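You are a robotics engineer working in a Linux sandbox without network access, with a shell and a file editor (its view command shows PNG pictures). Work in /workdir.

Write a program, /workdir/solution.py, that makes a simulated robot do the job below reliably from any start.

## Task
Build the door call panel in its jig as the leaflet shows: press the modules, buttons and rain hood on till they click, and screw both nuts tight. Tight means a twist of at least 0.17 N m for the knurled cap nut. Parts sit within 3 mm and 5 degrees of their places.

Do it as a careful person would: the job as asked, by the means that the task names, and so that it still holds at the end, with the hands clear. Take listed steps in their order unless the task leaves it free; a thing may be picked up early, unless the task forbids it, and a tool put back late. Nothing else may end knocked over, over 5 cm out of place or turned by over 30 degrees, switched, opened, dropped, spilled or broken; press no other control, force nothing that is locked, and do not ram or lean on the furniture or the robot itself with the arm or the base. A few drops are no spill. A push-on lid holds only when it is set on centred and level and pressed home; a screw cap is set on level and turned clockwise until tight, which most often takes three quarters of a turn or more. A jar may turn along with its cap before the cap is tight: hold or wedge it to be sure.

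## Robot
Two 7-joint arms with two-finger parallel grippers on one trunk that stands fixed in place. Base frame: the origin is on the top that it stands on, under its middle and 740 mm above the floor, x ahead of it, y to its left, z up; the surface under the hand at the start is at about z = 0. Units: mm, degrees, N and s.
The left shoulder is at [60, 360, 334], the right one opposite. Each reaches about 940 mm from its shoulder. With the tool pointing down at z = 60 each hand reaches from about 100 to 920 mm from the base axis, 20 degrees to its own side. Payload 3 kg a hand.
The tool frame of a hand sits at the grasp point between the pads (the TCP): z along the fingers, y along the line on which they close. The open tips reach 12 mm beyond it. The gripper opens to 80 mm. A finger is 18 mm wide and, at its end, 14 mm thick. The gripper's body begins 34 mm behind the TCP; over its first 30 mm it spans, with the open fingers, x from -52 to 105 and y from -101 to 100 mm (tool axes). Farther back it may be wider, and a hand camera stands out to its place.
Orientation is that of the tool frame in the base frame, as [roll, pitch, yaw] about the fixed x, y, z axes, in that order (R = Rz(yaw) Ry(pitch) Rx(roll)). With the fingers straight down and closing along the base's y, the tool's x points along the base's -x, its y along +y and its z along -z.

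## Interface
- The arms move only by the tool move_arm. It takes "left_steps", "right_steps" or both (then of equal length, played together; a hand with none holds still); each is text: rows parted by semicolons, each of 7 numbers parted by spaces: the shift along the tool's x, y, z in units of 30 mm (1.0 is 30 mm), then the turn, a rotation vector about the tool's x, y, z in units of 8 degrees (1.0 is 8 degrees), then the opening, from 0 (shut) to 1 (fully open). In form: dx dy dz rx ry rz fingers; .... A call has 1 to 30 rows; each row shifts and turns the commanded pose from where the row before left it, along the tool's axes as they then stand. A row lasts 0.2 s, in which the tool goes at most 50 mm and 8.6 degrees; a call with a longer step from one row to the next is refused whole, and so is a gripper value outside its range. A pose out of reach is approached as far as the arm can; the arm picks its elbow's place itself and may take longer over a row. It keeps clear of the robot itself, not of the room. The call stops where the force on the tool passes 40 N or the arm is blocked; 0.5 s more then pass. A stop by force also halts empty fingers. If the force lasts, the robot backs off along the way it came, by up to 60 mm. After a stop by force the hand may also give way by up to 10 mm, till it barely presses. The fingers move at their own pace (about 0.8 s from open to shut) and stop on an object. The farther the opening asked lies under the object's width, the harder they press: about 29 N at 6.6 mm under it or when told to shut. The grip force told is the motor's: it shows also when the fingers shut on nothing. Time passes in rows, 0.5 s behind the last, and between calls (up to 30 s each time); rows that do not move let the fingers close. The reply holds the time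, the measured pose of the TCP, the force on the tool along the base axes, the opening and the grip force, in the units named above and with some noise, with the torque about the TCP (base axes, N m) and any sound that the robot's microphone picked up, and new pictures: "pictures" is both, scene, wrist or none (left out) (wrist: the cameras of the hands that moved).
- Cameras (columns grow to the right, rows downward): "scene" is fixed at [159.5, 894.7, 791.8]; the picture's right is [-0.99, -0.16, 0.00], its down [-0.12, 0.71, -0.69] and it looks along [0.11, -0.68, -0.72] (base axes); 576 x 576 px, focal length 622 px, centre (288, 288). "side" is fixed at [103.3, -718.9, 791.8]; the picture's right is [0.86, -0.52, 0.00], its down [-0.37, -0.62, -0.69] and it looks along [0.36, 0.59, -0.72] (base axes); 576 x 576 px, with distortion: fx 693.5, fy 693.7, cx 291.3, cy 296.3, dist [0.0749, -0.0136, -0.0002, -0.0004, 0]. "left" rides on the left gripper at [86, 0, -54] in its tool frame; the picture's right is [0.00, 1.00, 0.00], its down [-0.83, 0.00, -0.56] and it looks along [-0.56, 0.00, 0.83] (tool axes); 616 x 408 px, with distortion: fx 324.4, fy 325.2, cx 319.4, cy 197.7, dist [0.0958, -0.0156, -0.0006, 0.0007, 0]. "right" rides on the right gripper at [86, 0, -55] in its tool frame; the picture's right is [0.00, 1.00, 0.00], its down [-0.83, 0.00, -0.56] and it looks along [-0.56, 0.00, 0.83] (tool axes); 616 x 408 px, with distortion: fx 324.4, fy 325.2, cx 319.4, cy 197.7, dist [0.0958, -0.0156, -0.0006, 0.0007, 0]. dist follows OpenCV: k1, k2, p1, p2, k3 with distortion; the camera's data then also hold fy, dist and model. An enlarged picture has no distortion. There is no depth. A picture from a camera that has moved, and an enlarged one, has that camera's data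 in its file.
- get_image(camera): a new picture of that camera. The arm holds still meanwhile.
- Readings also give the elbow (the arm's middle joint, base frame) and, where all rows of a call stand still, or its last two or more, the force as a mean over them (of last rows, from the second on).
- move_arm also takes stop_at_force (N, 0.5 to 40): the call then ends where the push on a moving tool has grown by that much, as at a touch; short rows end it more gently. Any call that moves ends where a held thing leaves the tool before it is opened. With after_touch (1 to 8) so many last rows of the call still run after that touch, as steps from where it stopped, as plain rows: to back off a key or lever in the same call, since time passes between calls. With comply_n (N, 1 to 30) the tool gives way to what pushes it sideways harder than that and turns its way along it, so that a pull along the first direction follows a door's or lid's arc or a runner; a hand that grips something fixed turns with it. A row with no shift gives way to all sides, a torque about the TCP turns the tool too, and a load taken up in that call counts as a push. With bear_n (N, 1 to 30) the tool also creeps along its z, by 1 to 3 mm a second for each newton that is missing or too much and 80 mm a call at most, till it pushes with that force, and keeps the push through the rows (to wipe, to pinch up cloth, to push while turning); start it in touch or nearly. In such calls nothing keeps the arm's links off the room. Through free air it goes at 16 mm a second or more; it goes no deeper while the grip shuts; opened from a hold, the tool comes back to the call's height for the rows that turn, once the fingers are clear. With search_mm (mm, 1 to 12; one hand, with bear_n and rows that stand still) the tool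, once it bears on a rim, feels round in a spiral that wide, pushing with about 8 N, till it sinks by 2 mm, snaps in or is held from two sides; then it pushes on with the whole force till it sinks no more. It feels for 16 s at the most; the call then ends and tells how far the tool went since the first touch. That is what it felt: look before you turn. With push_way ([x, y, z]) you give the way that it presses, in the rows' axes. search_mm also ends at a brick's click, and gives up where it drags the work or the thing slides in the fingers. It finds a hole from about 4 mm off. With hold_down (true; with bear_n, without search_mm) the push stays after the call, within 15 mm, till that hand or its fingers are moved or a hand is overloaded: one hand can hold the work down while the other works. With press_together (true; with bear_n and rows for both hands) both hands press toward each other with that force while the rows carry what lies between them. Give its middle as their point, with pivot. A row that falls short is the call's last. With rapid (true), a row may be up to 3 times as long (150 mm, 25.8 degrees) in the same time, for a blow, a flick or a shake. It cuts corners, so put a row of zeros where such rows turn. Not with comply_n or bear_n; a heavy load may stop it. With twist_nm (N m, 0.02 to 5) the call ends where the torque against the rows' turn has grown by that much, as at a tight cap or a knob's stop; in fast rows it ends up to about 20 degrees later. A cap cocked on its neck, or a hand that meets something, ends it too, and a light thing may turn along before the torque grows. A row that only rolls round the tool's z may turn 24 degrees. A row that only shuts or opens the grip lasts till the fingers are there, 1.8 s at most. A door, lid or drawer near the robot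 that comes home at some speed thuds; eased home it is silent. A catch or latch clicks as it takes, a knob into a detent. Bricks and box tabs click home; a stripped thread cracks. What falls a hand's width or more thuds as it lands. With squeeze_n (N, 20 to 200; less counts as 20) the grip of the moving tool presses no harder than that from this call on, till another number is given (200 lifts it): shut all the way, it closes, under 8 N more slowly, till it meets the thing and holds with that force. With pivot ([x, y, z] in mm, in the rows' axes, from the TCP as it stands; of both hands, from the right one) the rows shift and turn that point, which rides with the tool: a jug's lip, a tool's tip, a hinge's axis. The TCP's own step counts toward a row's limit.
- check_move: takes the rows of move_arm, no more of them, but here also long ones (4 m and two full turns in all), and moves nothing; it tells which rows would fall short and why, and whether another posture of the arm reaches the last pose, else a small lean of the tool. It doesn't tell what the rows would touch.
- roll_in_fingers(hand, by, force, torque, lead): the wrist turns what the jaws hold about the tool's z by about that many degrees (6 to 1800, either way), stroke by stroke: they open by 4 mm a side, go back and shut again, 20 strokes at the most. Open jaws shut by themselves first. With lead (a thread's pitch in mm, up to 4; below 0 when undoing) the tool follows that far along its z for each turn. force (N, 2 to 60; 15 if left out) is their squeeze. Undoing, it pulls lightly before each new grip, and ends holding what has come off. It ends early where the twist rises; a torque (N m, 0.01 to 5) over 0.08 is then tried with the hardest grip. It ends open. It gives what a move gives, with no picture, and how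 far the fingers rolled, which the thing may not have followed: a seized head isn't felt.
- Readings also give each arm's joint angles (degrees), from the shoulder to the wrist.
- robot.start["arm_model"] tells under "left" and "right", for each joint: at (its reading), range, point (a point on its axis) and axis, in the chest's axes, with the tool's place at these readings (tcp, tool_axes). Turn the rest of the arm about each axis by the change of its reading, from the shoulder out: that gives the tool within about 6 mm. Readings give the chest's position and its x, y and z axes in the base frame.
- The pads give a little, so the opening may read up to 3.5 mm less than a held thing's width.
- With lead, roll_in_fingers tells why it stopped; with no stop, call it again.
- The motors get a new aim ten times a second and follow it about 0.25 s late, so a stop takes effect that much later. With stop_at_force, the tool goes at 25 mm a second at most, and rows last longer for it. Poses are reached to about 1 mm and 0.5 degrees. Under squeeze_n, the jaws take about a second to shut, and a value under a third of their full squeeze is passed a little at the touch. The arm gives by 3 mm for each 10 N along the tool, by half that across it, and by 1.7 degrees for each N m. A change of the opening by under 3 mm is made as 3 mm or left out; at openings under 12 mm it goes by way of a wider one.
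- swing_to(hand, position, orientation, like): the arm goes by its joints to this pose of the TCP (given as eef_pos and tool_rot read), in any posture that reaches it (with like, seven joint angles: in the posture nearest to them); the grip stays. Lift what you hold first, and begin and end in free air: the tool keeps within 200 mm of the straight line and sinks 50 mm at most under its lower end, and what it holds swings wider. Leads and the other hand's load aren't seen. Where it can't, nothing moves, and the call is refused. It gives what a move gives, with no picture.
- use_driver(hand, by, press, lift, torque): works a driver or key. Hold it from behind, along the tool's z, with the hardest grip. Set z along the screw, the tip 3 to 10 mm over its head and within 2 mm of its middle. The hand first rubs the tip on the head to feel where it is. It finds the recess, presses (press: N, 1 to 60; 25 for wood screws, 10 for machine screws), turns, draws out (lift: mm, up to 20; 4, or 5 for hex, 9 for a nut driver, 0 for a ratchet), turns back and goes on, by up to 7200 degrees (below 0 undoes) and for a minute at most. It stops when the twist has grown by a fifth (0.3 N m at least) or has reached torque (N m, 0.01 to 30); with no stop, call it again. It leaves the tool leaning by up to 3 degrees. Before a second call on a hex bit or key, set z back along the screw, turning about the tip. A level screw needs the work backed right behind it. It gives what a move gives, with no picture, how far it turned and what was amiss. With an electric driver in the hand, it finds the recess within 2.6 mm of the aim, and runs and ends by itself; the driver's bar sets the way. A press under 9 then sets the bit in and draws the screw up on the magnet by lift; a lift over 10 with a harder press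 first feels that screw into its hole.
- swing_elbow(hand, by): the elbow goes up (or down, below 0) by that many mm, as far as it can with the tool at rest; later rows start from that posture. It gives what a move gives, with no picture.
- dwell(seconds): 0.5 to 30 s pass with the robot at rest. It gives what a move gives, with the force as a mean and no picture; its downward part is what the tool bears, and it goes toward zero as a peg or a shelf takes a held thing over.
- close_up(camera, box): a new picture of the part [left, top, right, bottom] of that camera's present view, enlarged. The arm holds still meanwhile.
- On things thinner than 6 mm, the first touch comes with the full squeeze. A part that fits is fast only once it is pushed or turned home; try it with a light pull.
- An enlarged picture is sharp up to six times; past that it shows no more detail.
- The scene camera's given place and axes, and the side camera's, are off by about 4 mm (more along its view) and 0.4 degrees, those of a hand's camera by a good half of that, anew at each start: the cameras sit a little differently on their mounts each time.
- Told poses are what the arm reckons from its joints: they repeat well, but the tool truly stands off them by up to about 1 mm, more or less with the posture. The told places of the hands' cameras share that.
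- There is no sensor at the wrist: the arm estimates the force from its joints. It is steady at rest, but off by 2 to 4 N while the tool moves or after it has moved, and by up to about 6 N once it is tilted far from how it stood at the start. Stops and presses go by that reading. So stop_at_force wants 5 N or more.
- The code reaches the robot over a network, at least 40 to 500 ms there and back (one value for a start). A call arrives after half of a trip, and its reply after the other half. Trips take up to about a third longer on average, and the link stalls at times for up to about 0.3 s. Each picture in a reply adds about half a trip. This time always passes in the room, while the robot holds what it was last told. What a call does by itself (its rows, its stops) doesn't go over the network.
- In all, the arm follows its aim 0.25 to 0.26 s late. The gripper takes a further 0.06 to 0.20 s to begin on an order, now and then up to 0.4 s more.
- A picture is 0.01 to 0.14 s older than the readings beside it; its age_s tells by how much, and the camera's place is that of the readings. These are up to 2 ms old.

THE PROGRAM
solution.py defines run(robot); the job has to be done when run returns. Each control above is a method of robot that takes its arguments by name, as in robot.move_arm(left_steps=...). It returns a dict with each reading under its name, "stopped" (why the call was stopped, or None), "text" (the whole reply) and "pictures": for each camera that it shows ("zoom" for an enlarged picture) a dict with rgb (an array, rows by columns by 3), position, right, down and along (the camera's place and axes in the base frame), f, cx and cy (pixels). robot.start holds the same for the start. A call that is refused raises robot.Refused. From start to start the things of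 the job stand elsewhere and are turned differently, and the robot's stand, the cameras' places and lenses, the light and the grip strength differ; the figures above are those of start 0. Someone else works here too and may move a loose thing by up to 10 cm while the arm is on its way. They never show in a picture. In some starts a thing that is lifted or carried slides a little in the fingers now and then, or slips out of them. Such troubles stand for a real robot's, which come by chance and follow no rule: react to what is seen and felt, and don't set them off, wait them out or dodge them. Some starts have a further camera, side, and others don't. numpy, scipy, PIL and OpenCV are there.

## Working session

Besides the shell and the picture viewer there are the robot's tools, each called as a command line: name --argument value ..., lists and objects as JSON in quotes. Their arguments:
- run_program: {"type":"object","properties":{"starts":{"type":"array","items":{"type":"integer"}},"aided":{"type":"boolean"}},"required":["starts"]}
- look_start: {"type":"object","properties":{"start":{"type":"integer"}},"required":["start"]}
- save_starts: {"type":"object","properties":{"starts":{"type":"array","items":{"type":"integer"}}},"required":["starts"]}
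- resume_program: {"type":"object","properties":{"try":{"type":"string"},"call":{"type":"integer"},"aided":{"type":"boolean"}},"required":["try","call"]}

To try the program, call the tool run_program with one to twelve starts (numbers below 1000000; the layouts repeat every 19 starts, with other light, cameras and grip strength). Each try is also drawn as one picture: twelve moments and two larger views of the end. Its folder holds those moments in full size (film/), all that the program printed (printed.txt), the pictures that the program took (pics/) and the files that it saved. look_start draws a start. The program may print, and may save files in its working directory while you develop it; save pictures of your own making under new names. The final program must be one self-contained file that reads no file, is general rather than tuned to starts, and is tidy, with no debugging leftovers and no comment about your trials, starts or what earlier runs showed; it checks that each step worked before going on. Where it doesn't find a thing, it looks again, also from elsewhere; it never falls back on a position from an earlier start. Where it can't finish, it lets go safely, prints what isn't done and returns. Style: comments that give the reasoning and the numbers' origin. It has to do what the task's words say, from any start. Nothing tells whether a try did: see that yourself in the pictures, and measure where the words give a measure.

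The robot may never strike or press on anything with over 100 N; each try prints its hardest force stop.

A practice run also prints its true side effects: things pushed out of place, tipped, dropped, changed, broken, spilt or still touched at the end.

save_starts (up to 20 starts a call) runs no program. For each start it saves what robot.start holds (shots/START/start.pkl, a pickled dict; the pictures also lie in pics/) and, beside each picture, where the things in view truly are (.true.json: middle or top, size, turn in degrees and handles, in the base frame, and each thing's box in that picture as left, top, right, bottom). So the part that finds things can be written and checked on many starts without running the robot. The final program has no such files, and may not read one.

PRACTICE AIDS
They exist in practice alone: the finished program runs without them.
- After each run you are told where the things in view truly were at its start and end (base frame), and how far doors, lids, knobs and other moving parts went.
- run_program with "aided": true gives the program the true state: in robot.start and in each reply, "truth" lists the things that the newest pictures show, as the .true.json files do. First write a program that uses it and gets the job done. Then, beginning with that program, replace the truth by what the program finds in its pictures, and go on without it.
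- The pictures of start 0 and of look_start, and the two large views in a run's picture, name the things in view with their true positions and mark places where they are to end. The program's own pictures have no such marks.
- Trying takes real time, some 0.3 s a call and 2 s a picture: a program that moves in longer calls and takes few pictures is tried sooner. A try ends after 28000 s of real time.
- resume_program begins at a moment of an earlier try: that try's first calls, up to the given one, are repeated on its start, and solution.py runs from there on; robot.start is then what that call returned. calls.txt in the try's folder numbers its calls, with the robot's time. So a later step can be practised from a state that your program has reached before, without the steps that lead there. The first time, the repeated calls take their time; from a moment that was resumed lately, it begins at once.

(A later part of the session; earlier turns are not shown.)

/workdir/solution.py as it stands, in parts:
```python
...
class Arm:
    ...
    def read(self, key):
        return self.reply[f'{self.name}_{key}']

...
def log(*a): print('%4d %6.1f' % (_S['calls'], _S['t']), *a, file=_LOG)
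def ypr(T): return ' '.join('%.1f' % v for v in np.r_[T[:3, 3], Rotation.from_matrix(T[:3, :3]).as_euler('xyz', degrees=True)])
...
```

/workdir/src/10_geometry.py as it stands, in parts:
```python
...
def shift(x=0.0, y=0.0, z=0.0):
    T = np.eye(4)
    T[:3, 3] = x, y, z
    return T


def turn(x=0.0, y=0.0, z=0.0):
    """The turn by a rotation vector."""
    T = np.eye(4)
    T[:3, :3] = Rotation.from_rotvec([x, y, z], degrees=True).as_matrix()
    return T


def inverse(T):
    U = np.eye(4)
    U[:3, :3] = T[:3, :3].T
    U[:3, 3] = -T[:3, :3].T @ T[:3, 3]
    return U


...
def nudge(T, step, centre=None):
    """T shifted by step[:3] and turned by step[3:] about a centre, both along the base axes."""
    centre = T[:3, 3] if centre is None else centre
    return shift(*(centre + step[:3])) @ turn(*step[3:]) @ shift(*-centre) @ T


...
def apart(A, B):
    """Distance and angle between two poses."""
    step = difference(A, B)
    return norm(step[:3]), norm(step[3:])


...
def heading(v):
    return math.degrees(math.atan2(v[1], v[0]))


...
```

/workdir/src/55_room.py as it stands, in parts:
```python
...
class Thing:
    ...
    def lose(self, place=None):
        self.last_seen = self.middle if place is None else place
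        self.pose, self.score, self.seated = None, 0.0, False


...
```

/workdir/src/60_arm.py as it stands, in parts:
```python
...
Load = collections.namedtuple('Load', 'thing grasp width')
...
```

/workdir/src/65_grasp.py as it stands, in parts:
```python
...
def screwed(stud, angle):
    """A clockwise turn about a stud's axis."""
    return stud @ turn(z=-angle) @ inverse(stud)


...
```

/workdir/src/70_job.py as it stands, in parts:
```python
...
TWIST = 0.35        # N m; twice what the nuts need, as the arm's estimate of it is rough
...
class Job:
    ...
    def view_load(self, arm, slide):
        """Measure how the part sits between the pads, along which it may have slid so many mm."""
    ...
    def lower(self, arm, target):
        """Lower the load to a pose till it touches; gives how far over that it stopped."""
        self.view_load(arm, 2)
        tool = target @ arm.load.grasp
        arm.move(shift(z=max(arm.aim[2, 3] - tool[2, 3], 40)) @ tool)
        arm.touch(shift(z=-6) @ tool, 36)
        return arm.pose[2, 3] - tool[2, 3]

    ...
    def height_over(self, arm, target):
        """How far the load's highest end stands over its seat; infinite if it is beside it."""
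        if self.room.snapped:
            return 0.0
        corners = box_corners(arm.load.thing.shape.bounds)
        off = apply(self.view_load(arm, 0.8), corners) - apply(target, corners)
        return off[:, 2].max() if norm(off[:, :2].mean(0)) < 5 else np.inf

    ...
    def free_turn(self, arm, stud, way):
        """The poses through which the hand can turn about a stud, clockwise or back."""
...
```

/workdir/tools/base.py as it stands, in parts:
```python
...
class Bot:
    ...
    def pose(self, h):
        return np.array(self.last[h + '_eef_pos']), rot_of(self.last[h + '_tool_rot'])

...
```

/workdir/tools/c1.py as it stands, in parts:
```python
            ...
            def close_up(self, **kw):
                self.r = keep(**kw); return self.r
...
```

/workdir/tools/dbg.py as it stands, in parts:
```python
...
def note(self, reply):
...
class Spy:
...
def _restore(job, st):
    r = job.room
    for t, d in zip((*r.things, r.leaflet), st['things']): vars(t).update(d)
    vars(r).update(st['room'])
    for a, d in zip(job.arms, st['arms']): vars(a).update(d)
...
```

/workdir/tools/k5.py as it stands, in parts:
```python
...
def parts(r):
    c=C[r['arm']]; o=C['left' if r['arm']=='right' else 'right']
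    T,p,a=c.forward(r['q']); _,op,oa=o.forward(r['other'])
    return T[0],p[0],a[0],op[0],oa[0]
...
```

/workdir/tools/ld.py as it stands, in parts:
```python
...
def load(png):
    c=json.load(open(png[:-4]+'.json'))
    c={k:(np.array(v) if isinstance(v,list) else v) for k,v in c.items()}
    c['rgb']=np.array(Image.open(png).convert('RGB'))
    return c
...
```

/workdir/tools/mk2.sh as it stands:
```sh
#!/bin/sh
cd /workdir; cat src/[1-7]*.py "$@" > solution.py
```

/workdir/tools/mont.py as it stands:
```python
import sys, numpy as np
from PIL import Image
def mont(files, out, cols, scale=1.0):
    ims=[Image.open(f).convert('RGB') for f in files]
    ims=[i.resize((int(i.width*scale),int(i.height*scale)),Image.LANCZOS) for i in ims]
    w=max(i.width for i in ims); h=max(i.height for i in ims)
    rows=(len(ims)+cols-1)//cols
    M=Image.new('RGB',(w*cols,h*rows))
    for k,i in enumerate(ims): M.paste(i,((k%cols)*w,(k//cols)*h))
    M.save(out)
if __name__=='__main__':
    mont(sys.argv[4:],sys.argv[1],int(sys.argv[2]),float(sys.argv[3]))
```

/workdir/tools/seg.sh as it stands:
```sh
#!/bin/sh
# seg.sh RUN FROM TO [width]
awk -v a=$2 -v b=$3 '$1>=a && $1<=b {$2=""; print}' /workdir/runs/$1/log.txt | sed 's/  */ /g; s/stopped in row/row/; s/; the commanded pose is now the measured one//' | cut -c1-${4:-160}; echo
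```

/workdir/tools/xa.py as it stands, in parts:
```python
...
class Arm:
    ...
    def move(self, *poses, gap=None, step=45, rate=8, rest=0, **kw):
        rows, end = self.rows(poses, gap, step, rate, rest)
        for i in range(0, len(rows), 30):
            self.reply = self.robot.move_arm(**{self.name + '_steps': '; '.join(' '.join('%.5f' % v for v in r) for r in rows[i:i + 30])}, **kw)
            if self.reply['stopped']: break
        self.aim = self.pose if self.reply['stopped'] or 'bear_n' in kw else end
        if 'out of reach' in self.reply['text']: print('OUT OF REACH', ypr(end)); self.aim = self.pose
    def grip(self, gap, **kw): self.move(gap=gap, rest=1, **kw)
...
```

```bash
cd /workdir && for d in runs/04[689]_*; do echo "$(basename $d): $(grep -A3 'HIGH nut' $d/log.txt | grep -E 'HIGH nut|stroke' | awk '{$1=$1; $2=""; print}' | sed 's/HIGH nut mean//; s/F .*//' | tr '\n' '|' | cut -c1-330)"; done
```

```text
046_start4009: 698   [0.34 2.58 4.87] max 5.2|699  stroke 144 z 67.7 aim 67.7 nut 51.4 |706  stroke 168 z 66.9 aim 67.0 nut 51.0 |713  stroke 168 z 66.7 aim 66.5 nut 50.5 |845   [0.22 -0.96 5.16] max 5.3|846  stroke 168 z 67.7 aim 67.6 nut 50.9 |853  stroke 168 z 66.3 aim 66.5 nut 50.5 |860  stroke 168 z 65.7 aim 66.0 nut 50.0 |
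046_start4011: 647   [-0.66 1.29 5.29] max 5.5|648  stroke 152 z 68.4 aim 68.4 nut 50.9 |655  stroke 168 z 66.4 aim 66.5 nut 50.5 |662  stroke 168 z 66.0 aim 66.0 nut 50.0 |790   [-0.70 -0.14 5.75] max 6.0|791  stroke 168 z 68.9 aim 68.9 nut 50.9 |798  stroke 168 z 66.1 aim 66.5 nut 50.5 |805  stroke 168 z 65.7 aim 66.0 nut 50.0 |
046_start4012: 761   [0.99 -1.29 5.56] max 5.7|762  stroke 168 z 69.6 aim 69.6 nut 51.3 |769  stroke 168 z 68.2 aim 68.6 nut 50.8 |776  stroke 168 z 67.6 aim 68.1 nut 50.3 |891   [0.04 -0.76 5.31] max 5.6|892  stroke 168 z 67.9 aim 67.9 nut 51.1 |899  stroke 168 z 66.5 aim 66.6 nut 50.6 |906  stroke 168 z 66.4 aim 66.2 nut 50.2 |
046_start4013: 936   [-0.20 -0.89 5.60] max 5.8|937  stroke 112 z 70.1 aim 70.1 nut 51.6 |944  stroke 120 z 69.5 aim 69.3 nut 51.3 |951  stroke 120 z 68.8 aim 69.0 nut 51.0 |1121   [-0.17 0.19 5.87] max 6.0|1122  stroke 152 z 68.9 aim 68.9 nut 52.0 |1129  stroke 168 z 67.7 aim 67.6 nut 51.6 |1136  stroke 168 z 67.3 aim 67.1 nut 51.1 |
046_start4014: 832   [-0.52 -0.94 4.70] max 5.0|833  stroke 112 z 72.4 aim 72.4 nut 51.1 |840  stroke 120 z 68.8 aim 68.7 nut 50.7 |847  stroke 120 z 68.3 aim 68.4 nut 50.4 |1139   [0.20 0.23 6.20] max 6.3|1140  stroke 152 z 68.4 aim 68.4 nut 51.6 |1147  stroke 168 z 66.7 aim 67.2 nut 51.2 |
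046_start4016: 677   [-1.74 -1.93 5.24] max 5.5|678  stroke 112 z 69.4 aim 70.4 nut 51.5 |685  stroke 144 z 68.9 aim 69.0 nut 51.2 |692  stroke 144 z 68.3 aim 68.6 nut 50.8 |821   [0.33 -0.04 5.81] max 5.9|822  stroke 160 z 68.7 aim 68.7 nut 52.1 |829  stroke 160 z 67.7 aim 67.7 nut 51.7 |836  stroke 168 z 67.2 aim 67.2 nut 51.2 |
046_start4017: 1022   [-0.63 -2.02 5.53] max 5.7|1023  stroke 112 z 69.4 aim 69.4 nut 51.6 |1030  stroke 112 z 69.3 aim 69.3 nut 51.3 |1037  stroke 112 z 68.7 aim 69.0 nut 51.0 |1218   [0.74 0.91 5.73] max 6.0|1219  stroke 152 z 67.4 aim 67.3 nut 51.9 |1226  stroke 168 z 67.4 aim 67.5 nut 51.5 |1233  stroke 168 z 66.8 aim 67.0 nut 51.0 |
046_start4018: 960   [-1.93 -0.43 5.37] max 5.6|961  stroke 168 z 70.1 aim 70.1 nut 50.8 |968  stroke 168 z 67.8 aim 68.4 nut 50.4 |1089   [0.18 2.10 6.87] max 7.3|1092   [-0.28 3.80 5.36] max 5.6|1093  stroke 152 z 67.0 aim 67.0 nut 50.7 |1100  stroke 168 z 66.4 aim 66.3 nut 50.3 |
046_start4019: 660   [0.23 0.29 6.29] max 6.4|661  stroke 112 z 70.7 aim 70.7 nut 52.5 |809   [-1.16 -1.25 5.35] max 5.5|810  stroke 144 z 69.2 aim 69.2 nut 51.7 |817  stroke 144 z 69.2 aim 69.1 nut 51.3 |824  stroke 144 z 68.9 aim 68.7 nut 50.9 |945   [-0.48 1.58 5.75] max 5.8|946  stroke 168 z 70.7 aim 70.7 nut 51.6 |953  stroke 168 z 68.9 a
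046_start4022: 888   [-1.64 -0.75 5.67] max 5.7|889  stroke 88 z 68.3 aim 68.3 nut 51.7 |896  stroke 88 z 68.6 aim 68.6 nut 51.4 |903  stroke 88 z 68.2 aim 68.4 nut 51.2 |1115   [0.26 0.49 5.41] max 5.6|1116  stroke 168 z 70.1 aim 70.1 nut 51.6 |1123  stroke 168 z 68.1 aim 68.9 nut 51.1 |1130  stroke 168 z 67.8 aim 68.5 nut 50.7 |
046_start4024: 1083   [-1.44 -0.84 5.64] max 5.7|1084  stroke 88 z 69.6 aim 69.6 nut 51.9 |1091  stroke 96 z 69.0 aim 68.8 nut 51.6 |1286   [0.08 0.34 6.07] max 6.1|1287  stroke 144 z 68.8 aim 68.8 nut 51.8 |1294  stroke 168 z 67.0 aim 67.4 nut 51.4 |1301  stroke 168 z 67.2 aim 66.9 nut 50.9 |
046_start4026: 1209   [-0.16 0.23 5.59] max 6.0|1210  stroke 112 z 71.1 aim 71.1 nut 52.5 |1217  stroke 120 z 70.0 aim 70.1 nut 52.1 |1224  stroke 120 z 69.8 aim 69.8 nut 51.8 |1397   [-0.40 -0.22 6.63] max 6.7|1398  stroke 168 z 70.8 aim 70.7 nut 52.4 |1405  stroke 168 z 68.7 aim 69.1 nut 51.9 |1412  stroke 168 z 68.2 aim 68.6 nut 51.4 |
048_start4029: 747   [-0.52 0.05 5.72] max 5.9|748  stroke 168 z 70.8 aim 70.8 nut 51.7 |755  stroke 168 z 69.3 aim 69.2 nut 51.2 |762  stroke 168 z 68.4 aim 68.8 nut 50.8 |906   [0.11 0.01 5.65] max 5.7|907  stroke 168 z 68.5 aim 68.5 nut 51.4 |914  stroke 168 z 67.1 aim 67.3 nut 51.3 |
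048_start4034: 635   [0.06 0.43 5.38] max 5.7|636  stroke 168 z 71.1 aim 71.1 nut 52.0 |643  stroke 168 z 69.1 aim 69.5 nut 51.5 |650  stroke 168 z 68.8 aim 69.1 nut 51.1 |786   [-0.27 0.07 5.68] max 5.9|787  stroke 168 z 68.3 aim 68.3 nut 51.5 |794  stroke 168 z 66.5 aim 67.0 nut 51.0 |801  stroke 168 z 66.1 aim 66.5 nut 50.5 |
048_start4037: 841   [-1.56 0.85 5.04] max 5.4|842  stroke 168 z 70.3 aim 70.3 nut 51.3 |849  stroke 168 z 69.8 aim 68.8 nut 50.8 |856  stroke 168 z 69.0 aim 68.3 nut 50.3 |998   [-0.31 -0.54 5.63] max 5.8|999  stroke 168 z 67.7 aim 67.7 nut 51.5 |1006  stroke 168 z 66.8 aim 67.1 nut 51.1 |1013  stroke 168 z 66.4 aim 66.6 nut 50.6 |
048_start4039: 1045   [-0.06 -0.08 5.75] max 6.1|1046  stroke 112 z 69.9 aim 69.9 nut 52.1 |1053  stroke 112 z 69.9 aim 69.8 nut 51.8 |1060  stroke 112 z 69.6 aim 69.5 nut 51.5 |1224   [0.27 0.42 6.30] max 6.4|1225  stroke 152 z 68.3 aim 68.3 nut 52.5 |1232  stroke 168 z 68.1 aim 68.1 nut 52.1 |1239  stroke 168 z 67.7 aim 67.6 nut 51.6 |
048_start4040: 716   [-2.57 -1.85 5.08] max 5.3|717  stroke 112 z 69.9 aim 70.4 nut 51.2 |724  stroke 144 z 68.8 aim 68.7 nut 50.9 |731  stroke 144 z 68.0 aim 68.3 nut 50.5 |908   [-0.36 -0.09 6.05] max 6.2|909  stroke 168 z 69.9 aim 69.9 nut 51.5 |916  stroke 168 z 68.2 aim 68.8 nut 51.0 |
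048_start4041: 815   [-0.16 -0.66 5.57] max 5.7|816  stroke 88 z 68.8 aim 68.8 nut 51.7 |823  stroke 88 z 68.7 aim 68.7 nut 51.5 |830  stroke 88 z 68.8 aim 68.4 nut 51.2 |1049   [0.39 0.02 5.80] max 5.8|1050  stroke 168 z 70.6 aim 70.6 nut 51.5 |1057  stroke 168 z 68.6 aim 68.8 nut 51.1 |1064  stroke 168 z 68.2 aim 68.4 nut 50.6 |
048_start4042: 823   [-0.80 -0.64 5.99] max 6.2|824  stroke 112 z 69.1 aim 69.0 nut 51.5 |831  stroke 120 z 69.1 aim 69.2 nut 51.2 |838  stroke 120 z 69.3 aim 68.9 nut 50.9 |992   [-0.70 0.91 6.19] max 6.3|993  stroke 152 z 67.8 aim 67.8 nut 51.5 |1000  stroke 168 z 67.0 aim 67.1 nut 51.1 |1007  stroke 168 z 66.6 aim 66.6 nut 50.6 |
048_start4043: 941   [0.02 0.39 5.75] max 5.8|942  stroke 88 z 70.2 aim 70.2 nut 52.0 |949  stroke 88 z 68.7 aim 68.9 nut 51.7 |956  stroke 88 z 68.3 aim 68.7 nut 51.5 |1151   [0.44 -0.25 7.27] max 7.3|1154   [-0.27 1.41 6.79] max 7.0|1155  stroke 144 z 67.2 aim 67.2 nut 51.8 |1162  stroke 168 z 67.0 aim 67.4 nut 51.4 |1169  stroke 168 z 66.6 
048_start4044: 1111   [-0.13 -0.26 5.42] max 6.3|1112  stroke 112 z 71.0 aim 71.0 nut 53.0 |1119  stroke 112 z 70.5 aim 70.7 nut 52.7 |1126  stroke 112 z 70.1 aim 70.4 nut 52.4 |1290   [-0.38 0.91 5.58] max 5.7|1291  stroke 152 z 67.7 aim 67.7 nut 51.6 |1298  stroke 168 z 67.0 aim 67.1 nut 51.1 |1305  stroke 168 z 66.3 aim 66.7 nut 50.7 |
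048_start4046: 614   [-0.21 -0.68 5.69] max 5.8|615  stroke 168 z 69.3 aim 69.3 nut 51.7 |622  stroke 168 z 69.3 aim 69.0 nut 51.2 |629  stroke 168 z 68.9 aim 68.6 nut 50.8 |755   [-0.07 -0.88 5.38] max 5.6|756  stroke 168 z 67.7 aim 67.7 nut 51.3 |763  stroke 168 z 66.8 aim 66.8 nut 50.8 |770  stroke 168 z 66.4 aim 66.4 nut 50.4 |
048_start4060: 984   [-2.67 -1.48 6.67] max 8.0|987   [-3.08 -1.86 5.84] max 6.1|988  stroke 88 z 70.9 aim 70.9 nut 50.7 |995  stroke 88 z 67.8 aim 67.7 nut 50.5 |1002  stroke 88 z 67.6 aim 67.4 nut 50.2 |1251   [0.15 0.16 5.18] max 5.3|1252  stroke 168 z 70.3 aim 70.3 nut 51.5 |1259  stroke 168 z 68.2 aim 68.9 nut 51.1 |1266  stroke 168 z 67.
048_start4062: 1174   [-0.18 -0.23 6.07] max 6.1|1175  stroke 88 z 69.2 aim 69.2 nut 52.0 |1182  stroke 88 z 68.8 aim 69.0 nut 51.8 |1189  stroke 88 z 68.8 aim 68.8 nut 51.6 |1384   [-0.43 0.21 6.23] max 6.2|1385  stroke 144 z 68.9 aim 68.9 nut 51.9 |1392  stroke 168 z 67.3 aim 67.5 nut 51.5 |1399  stroke 168 z 67.0 aim 67.0 nut 51.0 |
049_start4066: 900   [-0.58 1.80 5.59] max 5.7|901  stroke 152 z 68.1 aim 68.1 nut 51.8 |908  stroke 168 z 67.5 aim 67.4 nut 51.4 |915  stroke 168 z 67.1 aim 66.9 nut 50.9 |1036   [-0.07 0.21 6.15] max 6.3|1037  stroke 152 z 68.5 aim 68.6 nut 52.1 |1044  stroke 168 z 67.6 aim 67.7 nut 51.7 |1051  stroke 168 z 67.1 aim 67.2 nut 51.2 |
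049_start4068: 662   [0.37 4.18 4.14] max 4.4|663  stroke 152 z 66.4 aim 66.4 nut 50.1 |670  stroke 168 z 65.6 aim 65.7 nut 49.7 |677  stroke 168 z 65.3 aim 65.2 nut 49.2 |821   [-0.17 -0.22 5.62] max 5.8|822  stroke 168 z 67.2 aim 67.2 nut 51.6 |829  stroke 168 z 67.2 aim 67.2 nut 51.2 |836  stroke 168 z 66.9 aim 66.7 nut 50.7 |
049_start4069: 731   [0.26 -1.64 5.99] max 6.0|732  stroke 168 z 70.1 aim 70.1 nut 51.6 |739  stroke 168 z 69.4 aim 69.0 nut 51.2 |746  stroke 168 z 68.9 aim 68.5 nut 50.7 |874   [0.21 -0.44 5.71] max 6.0|875  stroke 168 z 68.0 aim 68.0 nut 51.3 |882  stroke 168 z 67.1 aim 66.8 nut 50.8 |889  stroke 168 z 66.5 aim 66.4 nut 50.4 |
049_start4070: 1065   [-1.48 -0.90 4.64] max 5.0|1066  stroke 112 z 71.4 aim 71.9 nut 52.1 |1073  stroke 120 z 70.2 aim 69.7 nut 51.7 |1080  stroke 120 z 69.2 aim 69.4 nut 51.4 |1241   [-0.42 -0.46 6.01] max 6.2|1242  stroke 152 z 68.4 aim 68.4 nut 52.0 |1249  stroke 168 z 67.8 aim 67.6 nut 51.6 |1256  stroke 168 z 67.3 aim 67.2 nut 51.2 |
049_start4071: 825   [-0.35 -0.54 6.18] max 6.3|826  stroke 112 z 71.3 aim 71.3 nut 52.4 |833  stroke 120 z 69.6 aim 70.0 nut 52.0 |840  stroke 120 z 69.8 aim 69.7 nut 51.7 |1005   [0.44 -0.05 5.88] max 6.1|1006  stroke 152 z 69.2 aim 69.2 nut 52.5 |1013  stroke 168 z 67.5 aim 68.1 nut 52.1 |1020  stroke 168 z 67.6 aim 67.6 nut 51.6 |
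049_start4073: 781   [-0.18 0.32 5.84] max 6.2|782  stroke 112 z 70.3 aim 70.3 nut 52.5 |789  stroke 144 z 70.0 aim 70.0 nut 52.2 |944   [0.32 0.13 6.28] max 6.3|945  stroke 160 z 69.0 aim 69.0 nut 52.0 |952  stroke 168 z 67.3 aim 67.6 nut 51.6 |959  stroke 168 z 66.9 aim 67.1 nut 51.1 |
049_start4074: 797   [0.38 0.05 5.83] max 5.9|798  stroke 112 z 70.3 aim 70.3 nut 52.0 |805  stroke 120 z 69.5 aim 69.7 nut 51.7 |812  stroke 120 z 69.9 aim 69.3 nut 51.3 |984   [-0.09 -0.05 6.37] max 6.7|985  stroke 152 z 68.7 aim 68.6 nut 52.3 |992  stroke 168 z 68.2 aim 67.8 nut 51.8 |999  stroke 168 z 67.5 aim 67.4 nut 51.4 |
049_start4076: 829   [0.08 0.64 6.01] max 6.2|830  stroke 112 z 70.7 aim 70.7 nut 52.0 |984   [-0.47 -0.63 5.89] max 6.0|985  stroke 136 z 70.3 aim 70.3 nut 51.8 |992  stroke 136 z 68.9 aim 69.2 nut 51.4 |999  stroke 136 z 68.9 aim 68.8 nut 51.0 |1135   [-0.70 2.41 5.94] max 6.2|1136  stroke 168 z 69.2 aim 69.2 nut 51.8 |1143  stroke 168 z 68.
049_start4077: 911   [0.14 0.56 5.36] max 5.8|912  stroke 112 z 70.4 aim 70.4 nut 52.8 |919  stroke 120 z 70.6 aim 70.4 nut 52.4 |926  stroke 120 z 70.1 aim 70.1 nut 52.1 |1106   [0.55 0.22 6.29] max 6.8|1107  stroke 152 z 68.8 aim 68.8 nut 52.9 |1114  stroke 168 z 68.2 aim 68.4 nut 52.4 |1121  stroke 168 z 68.2 aim 68.0 nut 52.0 |
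049_start4080: 803   [0.05 -0.61 6.19] max 6.4|804  stroke 112 z 74.0 aim 74.0 nut 53.4 |811  stroke 120 z 70.8 aim 71.0 nut 53.0 |818  stroke 120 z 70.7 aim 70.7 nut 52.7 |981   [0.18 -0.11 6.11] max 6.1|982  stroke 152 z 68.3 aim 68.3 nut 52.0 |989  stroke 168 z 67.2 aim 67.6 nut 51.6 |996  stroke 168 z 67.1 aim 67.1 nut 51.1 |
049_start4082: 998   [-0.88 -0.85 5.38] max 5.5|999  stroke 112 z 70.2 aim 70.1 nut 51.3 |1006  stroke 120 z 69.4 aim 69.0 nut 51.0 |1013  stroke 120 z 69.7 aim 68.7 nut 50.7 |1290   [-0.01 -0.08 6.43] max 6.8|1291  stroke 152 z 68.7 aim 68.7 nut 52.2 |1298  stroke 168 z 67.9 aim 67.8 nut 51.8 |1305  stroke 168 z 67.1 aim 67.4 nut 51.4 |
049_start4083: 747   [-0.51 0.75 6.01] max 6.2|748  stroke 112 z 70.6 aim 70.7 nut 52.8 |877   [-0.32 -1.05 5.97] max 6.0|878  stroke 112 z 71.5 aim 71.5 nut 53.0 |885  stroke 120 z 70.8 aim 70.7 nut 52.7 |892  stroke 120 z 70.2 aim 70.3 nut 52.3 |1072   [-0.28 -0.64 6.22] max 6.3|1073  stroke 168 z 69.3 aim 69.3 nut 52.3 |1080  stroke 168 z 6
```

```bash
cd /workdir && cat tools/res.py; ls tools; python3 tools/mont.py view/a.png 3 0.6 runs/049_start4076/o0829_view_load_nut.jpg runs/049_start4076/o0840_view_seat_panel.jpg runs/049_start4083/o0747_view_load_nut.jpg runs/049_start4083/o0758_view_seat_panel.jpg runs/049_start4083/o0877_view_load_nut.jpg runs/046_start4019/o0660_view_load_nut.jpg
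```

```text
"""res.py RUN:CALL[:lose] ...: build solution.py to go on from the states saved at those calls (chosen by the robot's time)."""
import sys, base64, subprocess, re, pickle
table = {}
for arg in sys.argv[1:]:
    run, call, *more = arg.split(':'); call = int(call)
    lines = [l.split() for l in open('/workdir/runs/%s/log.txt' % run)]
    t = next(float(l[1]) for l in lines if int(l[0]) == call and l[2] == 'PLAN')
    refused = sum(1 for l in lines if int(l[0]) <= call and l[2] == 'REFUSED')
    st = pickle.load(open('/workdir/runs/%s/state_%04d.pkl' % (run, call), 'rb'))
    table[t] = call, base64.b64encode(pickle.dumps(st)).decode(), more
    rows = [l for l in open('/workdir/runs/%s/calls.txt' % run) if re.match(r'\s*(%d|%d)\b' % (call - refused, call - refused + 1), l)]
    print(run, 'time', t, 'resume at', call - refused, [r[:50] for r in rows])
open('/tmp/res_tail.py', 'w').write('''
_TABLE = %r
def _explore(self):
    t = min(_TABLE, key=lambda t: abs(t - self.arms[0].reply['time']))
    _S['calls'], b, more = _TABLE[t]
    _restore(self, pickle.loads(base64.b64decode(b)))
    part = next(p for p in self.parts if not p.fitted)
    if 'lose' in more: part.lose()
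    if 'one' in more:
        fit = Job.fit
        def once(job, p, move):
            fit(job, p, move)
            if p is part: raise Done
        Job.fit = once
class Done(Exception): pass
Job.explore = _explore
_run2 = run
def run(robot):
    try: _run2(robot)
    except Done: log('END (one)')
''' % table)
subprocess.run(['/workdir/tools/mk2.sh', 'tools/dbg.py', '/tmp/res_tail.py'])
b1.py
b2.py
b3.py
b4.py
b5.py
base.py
bundle.py
c1.py
dbg.py
dev.py
dry.py
e1.py
e2.py
e3.py
e4.py
e5.py
e6.py
exp1.py
fing.py
k1.py
k2.py
k3.py
k4.py
k5.py
k6.py
kin0.py
layouts.py
ld.py
lg.sh
mk.sh
mk2.sh
mont.py
p1.py
p2.py
p3.py
p4.py
p5.py
plan1.py
plan2.py
plan3.py
plot.py
q1.py
q2.py
res.py
seg.sh
sm.sh
stat.py
sub.py
sv.py
sweep.py
truthfit.py
vw.py
why.py
x1.py
x2.py
x3.py
x4.py
x5.py
x6.py
x7.py
x8.py
xa.py
xb.py
```

View /workdir/view/a.png

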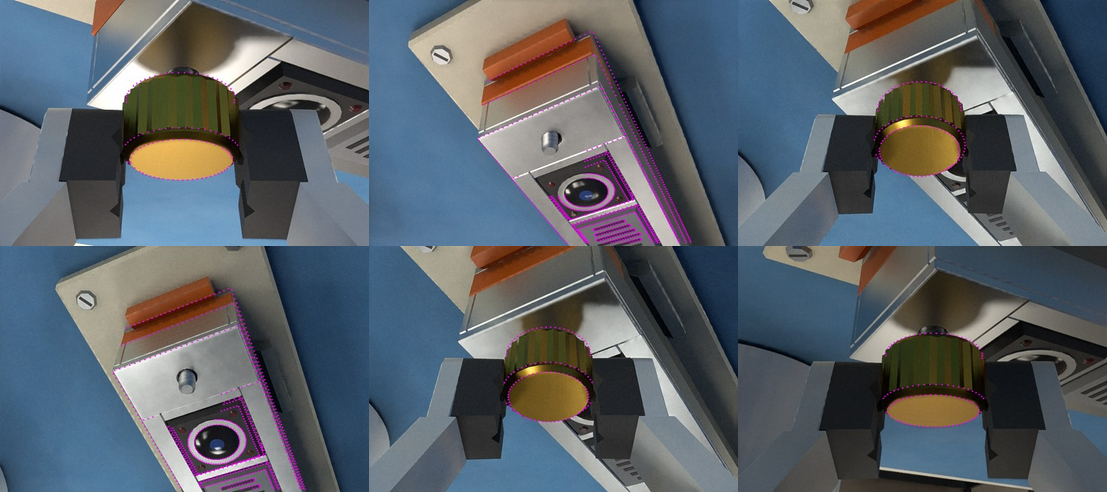

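```bash
cd /workdir && python3 tools/res.py 049_start4076:798:one 049_start4083:715:one && cat >> solution.py <<'EOF'

_move0 = Arm.move
_cnt = [0]
def _move(self, *poses, **k):
    r = _move0(self, *poses, **k)
    names = [sys._getframe(i).f_code.co_name for i in (1, 2)]
    if 'screw' in names:
        _cnt[0] += 1
        if _cnt[0] <= 7:
            z = self.robot.close_up(camera=self.name, box=[200, 150, 440, 330])
            cv2.imwrite('p%d.png' % _cnt[0], z['pictures']['zoom']['rgb'][..., ::-1])
            g = self.robot.get_image(camera='scene')
            log('PROBE', _cnt[0], names[0], ypr(self.pose), self.read('contact_force'), self.read('opening'), [(t['centre'], t.get('yaw'), t.get('tilt')) for t in (z.get('truth') or []) + (g.get('truth') or []) if 'nut' in t['name']])
        else:
            raise Done
    return r
Arm.move = _move
EOF
```

```text
049_start4076 time 1375.2 resume at 797 ['797 1375.5 s close_up\n', '798 1383.0 s move_arm\n']
049_start4083 time 1314.1 resume at 715 ['715 1314.4 s close_up\n', '716 1333.7 s move_arm\n']
```

resume_program --try "049_start4076" --call 797 --aided true

```text
start 4076: the program ran to its end; ended at 1469 s after 58 calls; force stops 2, the hardest at 40 N; side effects: none; picture: runs/050_start4076/film.png
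truly, at the start (base frame, mm): panel backplate middle [347.0, 82.0, 21.0], turned -91.0 degrees; long bus board middle [381.0, 500.0, 9.0], turned 167.0 degrees; panel fascia middle [439.0, 215.0, 10.0], turned -92.0 degrees; camera module middle [180.0, -19.0, 13.0], turned -163.0 degrees; speaker module middle [295.0, -219.0, 13.0], turned 133.0 degrees; red flat button middle [377.0, -146.0, 9.0], turned -147.0 degrees; yellow flat button middle [453.0, 0.0, 9.0], turned 53.0 degrees; green flat button middle [135.0, 114.0, 9.0], turned -15.0 degrees; blue flat button middle [195.0, 87.0, 9.0], turned -68.0 degrees; reader module middle [175.0, -158.0, 13.0], turned -56.0 degrees; knurled cap nut middle [301.0, -126.0, 7.0], turned 133.0 degrees; knurled cap nut middle [198.0, -92.0, 7.0], turned 163.0 degrees; rain hood middle [494.0, -193.0, 17.0], turned 51.0 degrees; leaflet middle [656.0, 160.0, 133.0], turned -84.0 degrees; sealed screw tub middle [696.0, -300.0, 32.0], turned -86.0 degrees; wire reel middle [686.0, -410.0, 24.0], turned -83.0 degrees
truly, at the end (base frame, mm): panel backplate middle [255.0, 199.0, 31.0], turned -90.0 degrees; long bus board middle [255.0, 200.0, 29.0], turned -90.0 degrees; panel fascia middle [256.0, 200.0, 36.0], turned -90.0 degrees; camera module middle [256.0, 298.0, 35.0], turned 90.0 degrees; speaker module middle [256.0, 260.0, 35.0], turned 90.0 degrees; red flat button middle [255.0, 208.0, 35.0], turned -90.0 degrees; yellow flat button middle [255.0, 186.0, 35.0], turned 90.0 degrees; green flat button middle [256.0, 164.0, 35.0], turned -90.0 degrees; blue flat button middle [347.0, 12.0, 9.0], turned -78.0 degrees; reader module middle [255.0, 107.0, 35.0], turned 90.0 degrees; knurled cap nut middle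 [301.0, -126.0, 7.0], turned 133.0 degrees; knurled cap nut middle [255.0, 328.0, 58.0], turned -116.0 degrees; rain hood middle [494.0, -193.0, 17.0], turned 51.0 degrees; leaflet middle [656.0, 160.0, 133.0], turned -84.0 degrees
```

```bash
cd /workdir && cut -c1-260 runs/050_start4076/log.txt; ls runs/050_start4076; tools/seg.sh 049_start4076 590 720 170 | grep -v "fit view_seat"
```

```text
 798    0.0 PLAN nut cpu 7 right cost 5.5 w 23 lean -15/-15 G 0.0 3.2 17.8 180.0 15.0 90.0 -> seat
 805 1407.0   fit view_seat panel sup 0.72 by [-1.24 0.46 0.53 0.00 0.00 -0.07] 255.4 199.3 10.5 -0.0 0.0 -90.4
 812 1415.9   fit reach nut sup 0.65 by [0.02 -4.40 -0.09 0.01 -0.00 -0.05] 197.7 -93.2 -0.0 0.0 0.0 -28.7
 824 1433.6   fit view_load nut sup 0.71 by [-1.40 -0.03 1.05 0.16 -0.94 -0.04] 
 827 1441.0     _move r z 70.0 F [1.0, -1.0, 1.6] M [0.1, 0.04, -0.07] o 22.0 43.2 STOP
 827 1441.0   lower 5.55
 829 1442.3   fit view_load nut sup 0.62 by [-0.73 -0.17 -0.03 -0.20 0.28 0.05] 
 829 1442.3   HIGH nut mean [-0.52 0.46 5.78] max 5.8
 830 1442.3   stroke 112 z 69.8 aim 70.0 nut 51.8 F [2.3, 0.6, 0.8] o 22.0
 833 1446.7 PROBE 1 screw 256.6 323.7 69.4 -179.8 14.5 -82.5 [0.5, -4.2, 4.3] 22.0 [([301.0, -126.0, 7.0], 133.0, 0), ([255.0, 329.0, 58.0], 28.0, 0), ([301.0, -126.0, 7.0], 133.0, 0), ([255.0, 329.0, 58.0], 28.0, 0)]
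 836 1449.1 PROBE 2 grip 256.5 323.6 69.3 -179.8 14.5 -82.5 [0.6, -3.3, -0.4] 31.2 [([301.0, -126.0, 7.0], 133.0, 0), ([255.0, 329.0, 58.0], 28.0, 0), ([301.0, -126.0, 7.0], 133.0, 0), ([255.0, 329.0, 58.0], 28.0, 0)]
 839 1450.9 PROBE 3 screw 256.2 325.7 69.2 -179.9 14.9 -82.5 [0.0, -3.2, -0.9] 31.2 [([301.0, -126.0, 7.0], 133.0, 0), ([255.0, 329.0, 58.0], 28.0, 0), ([301.0, -126.0, 7.0], 133.0, 0), ([255.0, 329.0, 58.0], 28.0, 0)]
 843 1456.4 PROBE 4 screw 257.3 331.4 69.8 179.6 14.8 61.6 [1.0, -0.4, 1.5] 31.2 [([301.0, -126.0, 7.0], 133.0, 0), ([255.0, 329.0, 58.0], 28.0, 0), ([301.0, -126.0, 7.0], 133.0, 0), ([255.0, 329.0, 58.0], 28.0, 0)]
 846 1458.5 PROBE 5 grip 257.2 331.2 69.5 179.6 14.8 61.3 [1.3, -0.3, 1.5] 22.0 [([301.0, -126.0, 7.0], 133.0, 0), ([256.0, 329.0, 58.0], 28.0, 0), ([301.0, -126.0, 7.0], 133.0, 0), ([256.0, 329.0, 58.0], 28.0, 0)]
 847 1458.5   stroke 144 z 69.5 aim 69.3 nut 51.5 F [1.3, -0.3, 1.5] o 22.0
 850 1464.8 PROBE 6 screw 256.4 325.0 68.7 -179.9 15.1 -82.4 [0.2, -1.7, 3.0] 22.0 [([301.0, -126.0, 7.0], 133.0, 0), ([255.0, 328.0, 58.0], -116.0, 0), ([301.0, -126.0, 7.0], 133.0, 0), ([255.0, 328.0, 58.0], -116.0, 0)]
 853 1467.3 PROBE 7 grip 256.3 324.8 68.0 -179.9 15.1 -82.4 [0.0, -2.5, 0.6] 31.2 [([301.0, -126.0, 7.0], 133.0, 0), ([255.0, 328.0, 58.0], -116.0, 0), ([301.0, -126.0, 7.0], 133.0, 0), ([255.0, 328.0, 58.0], -116.0, 0)]
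 854 1469.2 END (one)
calls.txt
film
film.png
log.txt
mounts.txt
o0805_view_seat_panel.jpg
o0812_reach_nut.jpg
o0824_view_load_nut.jpg
o0829_view_load_nut.jpg
p1.png
p2.png
p3.png
p4.png
p5.png
p6.png
p7.png
pics
printed.txt
solution.py
state_0798.pkl
591 lower 0.37
593 PLAN blue cpu 57 right cost 0.5 w 30 lean 0/0 G -0.0 0.0 21.5 180.0 0.0 0.0 -> seat
603 fit reach blue sup 0.77 by [1.56 0.89 0.25 -0.01 0.01 0.15] 371.6 -39.1 0.3 0.0 -0.0 -149.9
607 grip r z 21.6 F [1.1, -0.4, 0.5] M [0.05, 0.01, 0.1] o 29.3 42.7
609 travel r z 96.5 F [-0.2, -0.1, 1.4] M [0.07, -0.11, -0.13] o 0.0 30.9 STOP stopped (right hand): the held thing left the tool
609 TROUBLE the blue slipped out of the fingers
629 identify 49 0.74 blue 320.6 62.9 -0.1 -0.0 -0.0 -90.8 | 0.24 hood
629 PLAN blue cpu 60 right cost 2.5 w 30 lean 0/0 G -0.0 0.0 25.5 180.0 0.0 0.0 -> seat
653 fit reach blue sup 0.11 by [-4.95 -1.67 -0.00 0.00 -0.00 0.45] 315.6 61.3 -0.1 -0.0 -0.0 -90.3
653 TROUBLE the blue is not where it was
674 identify 49 0.75 blue 332.5 14.0 0.0 -0.0 0.0 -91.2 | 0.29 hood
674 PLAN blue cpu 63 right cost 1.5 w 30 lean 0/0 G -0.0 0.0 21.5 180.0 0.0 0.0 -> seat
695 fit reach blue sup 0.82 by [1.06 -1.55 0.11 -0.01 0.00 -0.48] 333.5 12.5 0.1 -0.0 0.0 -91.7
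699 grip r z 21.5 F [1.1, -1.7, 1.7] M [0.22, 0.04, 0.0] o 29.3 43.0
705 fit view_load blue sup 0.72 by [1.41 -0.11 -0.38 -0.09 0.01 0.06]
708 lower 4.16
710 fit view_load blue sup 0.72 by [-0.01 -0.24 -0.17 0.06 -0.03 -0.01]
710 HIGH blue mean [0.28 0.11 4.34] max 4.4
711 insert r z 44.6 F [2.3, 0.6, 9.4] M [0.12, -0.03, -0.05] o 29.3 42.9 the right tool went since the first touch: [0.5, -0.9, -2.8]
713 fit view_load blue sup 0.72 by [0.28 0.06 -0.00 0.07 0.51 0.02]
713 down blue mean [0.48 -0.94 1.34] max 1.4
714 press r z 43.0 F [-0.3, -1.3, 2.5] M [0.13, -0.05, -0.04] o 29.3 43.6 STOP heard: snap
716 PLAN reader cpu 65 left cost 1.2 w 30 lean 15/15 G -2.6 0.0 21.6 180.0 -15.0 0.0 -> seat
```

```bash
cd /workdir && grep -c "slipped" runs/049_start4083/log.txt; grep -c REFUSED runs/049_start4083/log.txt; cat > /tmp/probe.py <<'EOF'

def run(robot):
    robot = Spy(robot)
    job = Job(robot); arm = job.arms[1]; arm.gap = 0
    n = [0]
    def probe(tag):
        n[0] += 1
        arm.note(robot.dwell(seconds=0.5))
        z = robot.close_up(camera='right', box=[200, 150, 440, 330])
        cv2.imwrite('p%d.png' % n[0], z['pictures']['zoom']['rgb'][..., ::-1])
        nuts = [t for t in (z.get('truth') or []) if 'nut' in t['name']]
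        log('PROBE', n[0], tag, ypr(arm.pose), arm.read('contact_force'), arm.read('moment'), arm.read('opening'), [(t['centre'], t.get('yaw'), t.get('tilt')) for t in nuts], arm.joints)
        return nuts
    probe('after stroke')
    base = arm.aim
    for dz in (2, 4, 6):
        arm.move(shift(z=dz) @ base, step=2); probe('pull %d' % dz)
    arm.move(base, step=2); probe('back')
    arm.grip(30.6); probe('open')
    stud = shift(*arm.pose[:2, 3], 52)
    arm.move(shift(z=1.5) @ arm.aim); probe('centred')
    arm.move(*job.free_turn(arm, stud, -1)); probe('returned')
    arm.grip(0, squeeze_n=40); probe('closed')
EOF
tools/mk2.sh tools/dbg.py /tmp/probe.py
```

```text
0
0
```

resume_program --try "049_start4083" --call 749 --aided true

```text
start 4083: the program ran to its end; ended at 1415 s after 29 calls; force stops 0; side effects: cp nut0 is still touched; picture: runs/051_start4083/film.png
truly, at the start (base frame, mm): panel backplate middle [326.0, 310.0, 21.0], turned -90.0 degrees; long bus board middle [196.0, 511.0, 9.0], turned -169.0 degrees; panel fascia middle [431.0, 350.0, 10.0], turned -77.0 degrees; camera module middle [264.0, 47.0, 13.0], turned 149.0 degrees; speaker module middle [328.0, -198.0, 13.0], turned 44.0 degrees; red flat button middle [455.0, -148.0, 9.0], turned 12.0 degrees; yellow flat button middle [176.0, 83.0, 9.0], turned -4.0 degrees; green flat button middle [343.0, -75.0, 9.0], turned 0.0 degrees; blue flat button middle [173.0, -21.0, 9.0], turned 126.0 degrees; reader module middle [399.0, 73.0, 13.0], turned -115.0 degrees; knurled cap nut middle [193.0, 206.0, 7.0], turned 49.0 degrees; knurled cap nut middle [97.0, -11.0, 7.0], turned -42.0 degrees; rain hood middle [411.0, -49.0, 17.0], turned -100.0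 degrees; leaflet middle [637.0, 133.0, 133.0], turned -87.0 degrees; sealed screw tub middle [696.0, -250.0, 32.0], turned -86.0 degrees; wire reel middle [686.0, -360.0, 24.0], turned -83.0 degrees
truly, at the end (base frame, mm): panel backplate middle [257.0, 250.0, 31.0], turned -90.0 degrees; long bus board middle [257.0, 251.0, 29.0], turned -90.0 degrees; panel fascia middle [257.0, 251.0, 36.0], turned -90.0 degrees; camera module middle [257.0, 349.0, 35.0], turned -90.0 degrees; speaker module middle [257.0, 311.0, 35.0], turned -91.0 degrees; red flat button middle [257.0, 259.0, 35.0], turned 90.0 degrees; yellow flat button middle [257.0, 237.0, 35.0], turned -90.0 degrees; green flat button middle [257.0, 215.0, 35.0], turned -90.0 degrees; blue flat button middle [257.0, 193.0, 35.0], turned -90.0 degrees; reader module middle [257.0, 158.0, 35.0], turned 90.0 degrees; knurled cap nut middle [262.0, 390.0, 55.0], turned -65.0 degrees; knurled cap nut middle [97.0, -11.0, 7.0], turned -42.0 degrees; rain hood middle [411.0, -49.0, 17.0], turned -100.0 degrees; leaflet middle [637.0, 133.0, 133.0], turned -87.0 degrees
```

```bash
cd /workdir && cut -c1-260 runs/051_start4083/log.txt; cd runs/051_start4083 && python3 ../../tools/mont.py ../../view/a.png 3 0.6 p1.png p2.png p3.png p4.png p5.png p6.png p7.png p8.png p9.png
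```

```text
   2 1386.8 PROBE 1 after stroke 259.7 380.0 70.8 -179.7 -1.1 -52.4 [-1.1, -1.2, 5.1] [-0.01, -0.11, -0.12] 22.9 [([260.0, 379.0, 59.0], -108.0, 0), ([97.0, -11.0, 7.0], -42.0, 0)] [ 61.2  62.4  22.8  63.  -24.8  59.5 -42.1]
   5 1389.7 PROBE 2 pull 2 259.2 379.8 70.7 -179.8 -1.2 -52.2 [-0.8, 0.6, 2.1] [0.0, -0.08, -0.1] 22.9 [([260.0, 378.0, 59.0], -108.0, 0), ([97.0, -11.0, 7.0], -42.0, 0)] [ 61.2  62.4  22.8  63.  -24.8  59.6 -42.2]
   8 1392.8 PROBE 3 pull 4 259.3 379.6 72.6 -179.8 -1.2 -52.2 [0.1, -0.1, -0.2] [0.21, 0.22, -0.08] 22.9 [([260.0, 378.0, 61.0], -108.0, 0), ([97.0, -11.0, 7.0], -42.0, 0)] [ 61.1  62.2  22.8  63.2 -24.8  59.6 -42.2]
  11 1395.7 PROBE 4 pull 6 259.3 379.7 74.2 -179.8 -1.2 -52.2 [-1.0, -0.9, -0.2] [0.23, 0.0, -0.18] 22.9 [([260.0, 378.0, 63.0], -108.0, 0), ([97.0, -11.0, 7.0], -42.0, 0)] [ 61.1  62.   22.9  63.2 -24.7  59.8 -42.2]
  14 1399.0 PROBE 5 back 259.3 380.0 70.6 -179.7 -1.2 -52.2 [-0.2, -2.4, 5.4] [0.09, -0.01, -0.02] 22.9 [([260.0, 379.0, 59.0], -108.0, 0), ([97.0, -11.0, 7.0], -42.0, 0)] [ 61.2  62.4  22.8  63.  -24.8  59.5 -42.3]
  17 1402.5 PROBE 6 open 259.3 379.9 70.6 -179.8 -1.2 -52.2 [-0.1, -1.1, 1.6] [0.09, -0.03, -0.02] 31.1 [([263.0, 378.0, 57.0], -106.0, 28), ([97.0, -11.0, 7.0], -42.0, 0)] [ 61.2  62.5  22.8  62.9 -24.8  59.6 -42.3]
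  20 1405.4 PROBE 7 centred 259.1 379.8 69.7 -179.8 -1.2 -52.2 [0.2, -1.1, 1.7] [0.18, 0.07, -0.04] 31.1 [([263.0, 378.0, 57.0], -106.0, 28), ([97.0, -11.0, 7.0], -42.0, 0)] [ 61.2  62.6  22.8  62.8 -24.8  59.6 -42.3]
  24 1411.5 PROBE 8 returned 258.6 381.2 70.0 -179.7 -1.2 68.0 [-0.4, -0.6, 1.8] [0.15, 0.14, -0.08] 31.1 [([264.0, 387.0, 56.0], -66.0, 23), ([97.0, -11.0, 7.0], -42.0, 0)] [  51.3   66.8   39.4   64.2  -41.5   60.9 -156.4]
  25 1413.2     grip r z 70.0 F [0.0, -0.4, 2.1] M [0.13, 0.14, -0.09] o 21.8 41.1 
  27 1414.6 PROBE 9 closed 258.6 381.3 70.0 -179.7 -1.2 68.0 [-0.1, -0.2, 2.1] [0.14, 0.12, -0.07] 21.8 [([262.0, 390.0, 55.0], -65.0, 30), ([97.0, -11.0, 7.0], -42.0, 0)] [  51.3   66.8   39.4   64.2  -41.5   60.9 -156.4]
```

View /workdir/view/a.png

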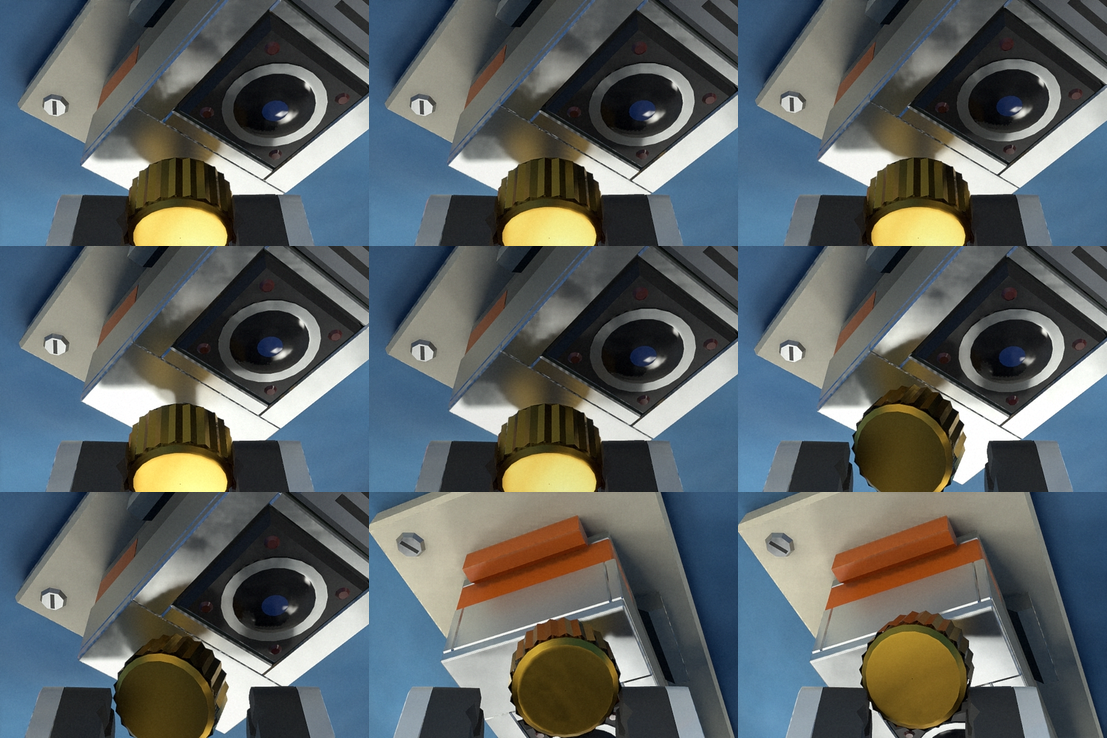

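```bash
cd /workdir && python3 - <<'EOF'
import base64
b = base64.b64encode(open('/workdir/runs/049_start4083/state_0715.pkl','rb').read()).decode()
open('/tmp/probe.py','w').write('''
_B = %r
def run(robot):
    robot = Spy(robot)
    job = Job(robot); arm = job.arms[1]
    aim = arm.aim
    _restore(job, pickle.loads(base64.b64decode(_B)))
    job.arms[0].aim = job.arms[0].pose
    arm.aim = shift(z=-2.4) @ aim; arm.gap = 0
    nut = job.parts[10]; nut.lose()
    arm.load = Load(nut, inverse(shift(260, 379.5, 52.7)) @ aim, 22.6)
    def probe(tag):
        arm.note(robot.dwell(seconds=0.5))
        z = robot.close_up(camera='right', box=[200, 150, 440, 330])
        tr = z.get('truth') or []
        log('PROBE', tag, ypr(arm.pose), 'aim z %%.1f' %% arm.aim[2, 3], arm.read('contact_force'), [(t['centre'], t.get('tilt')) for t in tr if ('nut' in t['name'] and t['centre'][1] > 300) or 'camera' in t['name']])
    arm.move(shift(z=15) @ arm.aim)
    arm.move(*[turn(z=0) @ nudge(arm.aim, np.r_[0, 0, 0, 0, 0, a]) for a in range(8, 113, 8)])
    job.view_load(arm, 2)
    here = arm.pose @ inverse(arm.load.grasp)
    seat = shift(257.3, 380.3, 46.0) @ turn(z=heading(here[:3, 0]))
    rng = np.random.default_rng(1)
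    for trial, (r, a, search) in enumerate([(0, 0, 0), (0, 0, 1), (2, 0, 0), (2, 0, 1), (2, 90, 0), (2, 90, 1), (2, 180, 0), (2, 180, 1), (2, 270, 0), (2, 270, 1),
                                            (3, 45, 1), (3, 135, 1), (3, 225, 1), (3, 315, 1), (1, 45, 1), (1, 135, 1), (1, 225, 1), (1, 315, 1)]):
        log('TRIAL', trial, r, a, search)
        target = shift(r * math.cos(math.radians(a)), r * math.sin(math.radians(a))) @ seat
        job.lower(arm, target); job.height_over(arm, target); probe('lowered')
        if search:
            arm.move(rest=4, bear_n=8, search_mm=3, push_way=list(-arm.aim[2, :3]))
            job.height_over(arm, target); probe('searched')
        start = arm.aim
        poses = job.free_turn(arm, target, 1)
        arm.move(*[shift(z=-2.2 - 8 * i / 360) @ T for i, T in enumerate(poses)], twist_nm=TWIST); probe('stroke')
        low = arm.pose
        arm.move(shift(z=3) @ low, step=2); probe('pull')
        arm.move(low)
        back = [screwed(target, -a) @ low for a in range(8, int(apart(start, low)[1]) + 40, 8)]
        arm.move(*[shift(z=0.5) @ T for T in back])
        arm.move(shift(z=15) @ arm.aim, step=4); probe('lifted')
        arm.move(shift(z=15) @ start)
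''' % b)
EOF
grep -n "def screwed" -A6 src/*.py; tools/mk2.sh tools/dbg.py /tmp/probe.py
```

```text
src/65_grasp.py:96:def screwed(stud, angle):
src/65_grasp.py-97-    """A clockwise turn about a stud's axis."""
src/65_grasp.py-98-    return stud @ turn(z=-angle) @ inverse(stud)
src/65_grasp.py-99-
src/65_grasp.py-100-
src/65_grasp.py-101-class Planner:
src/65_grasp.py-102-    def __init__(self, room, arms):
```

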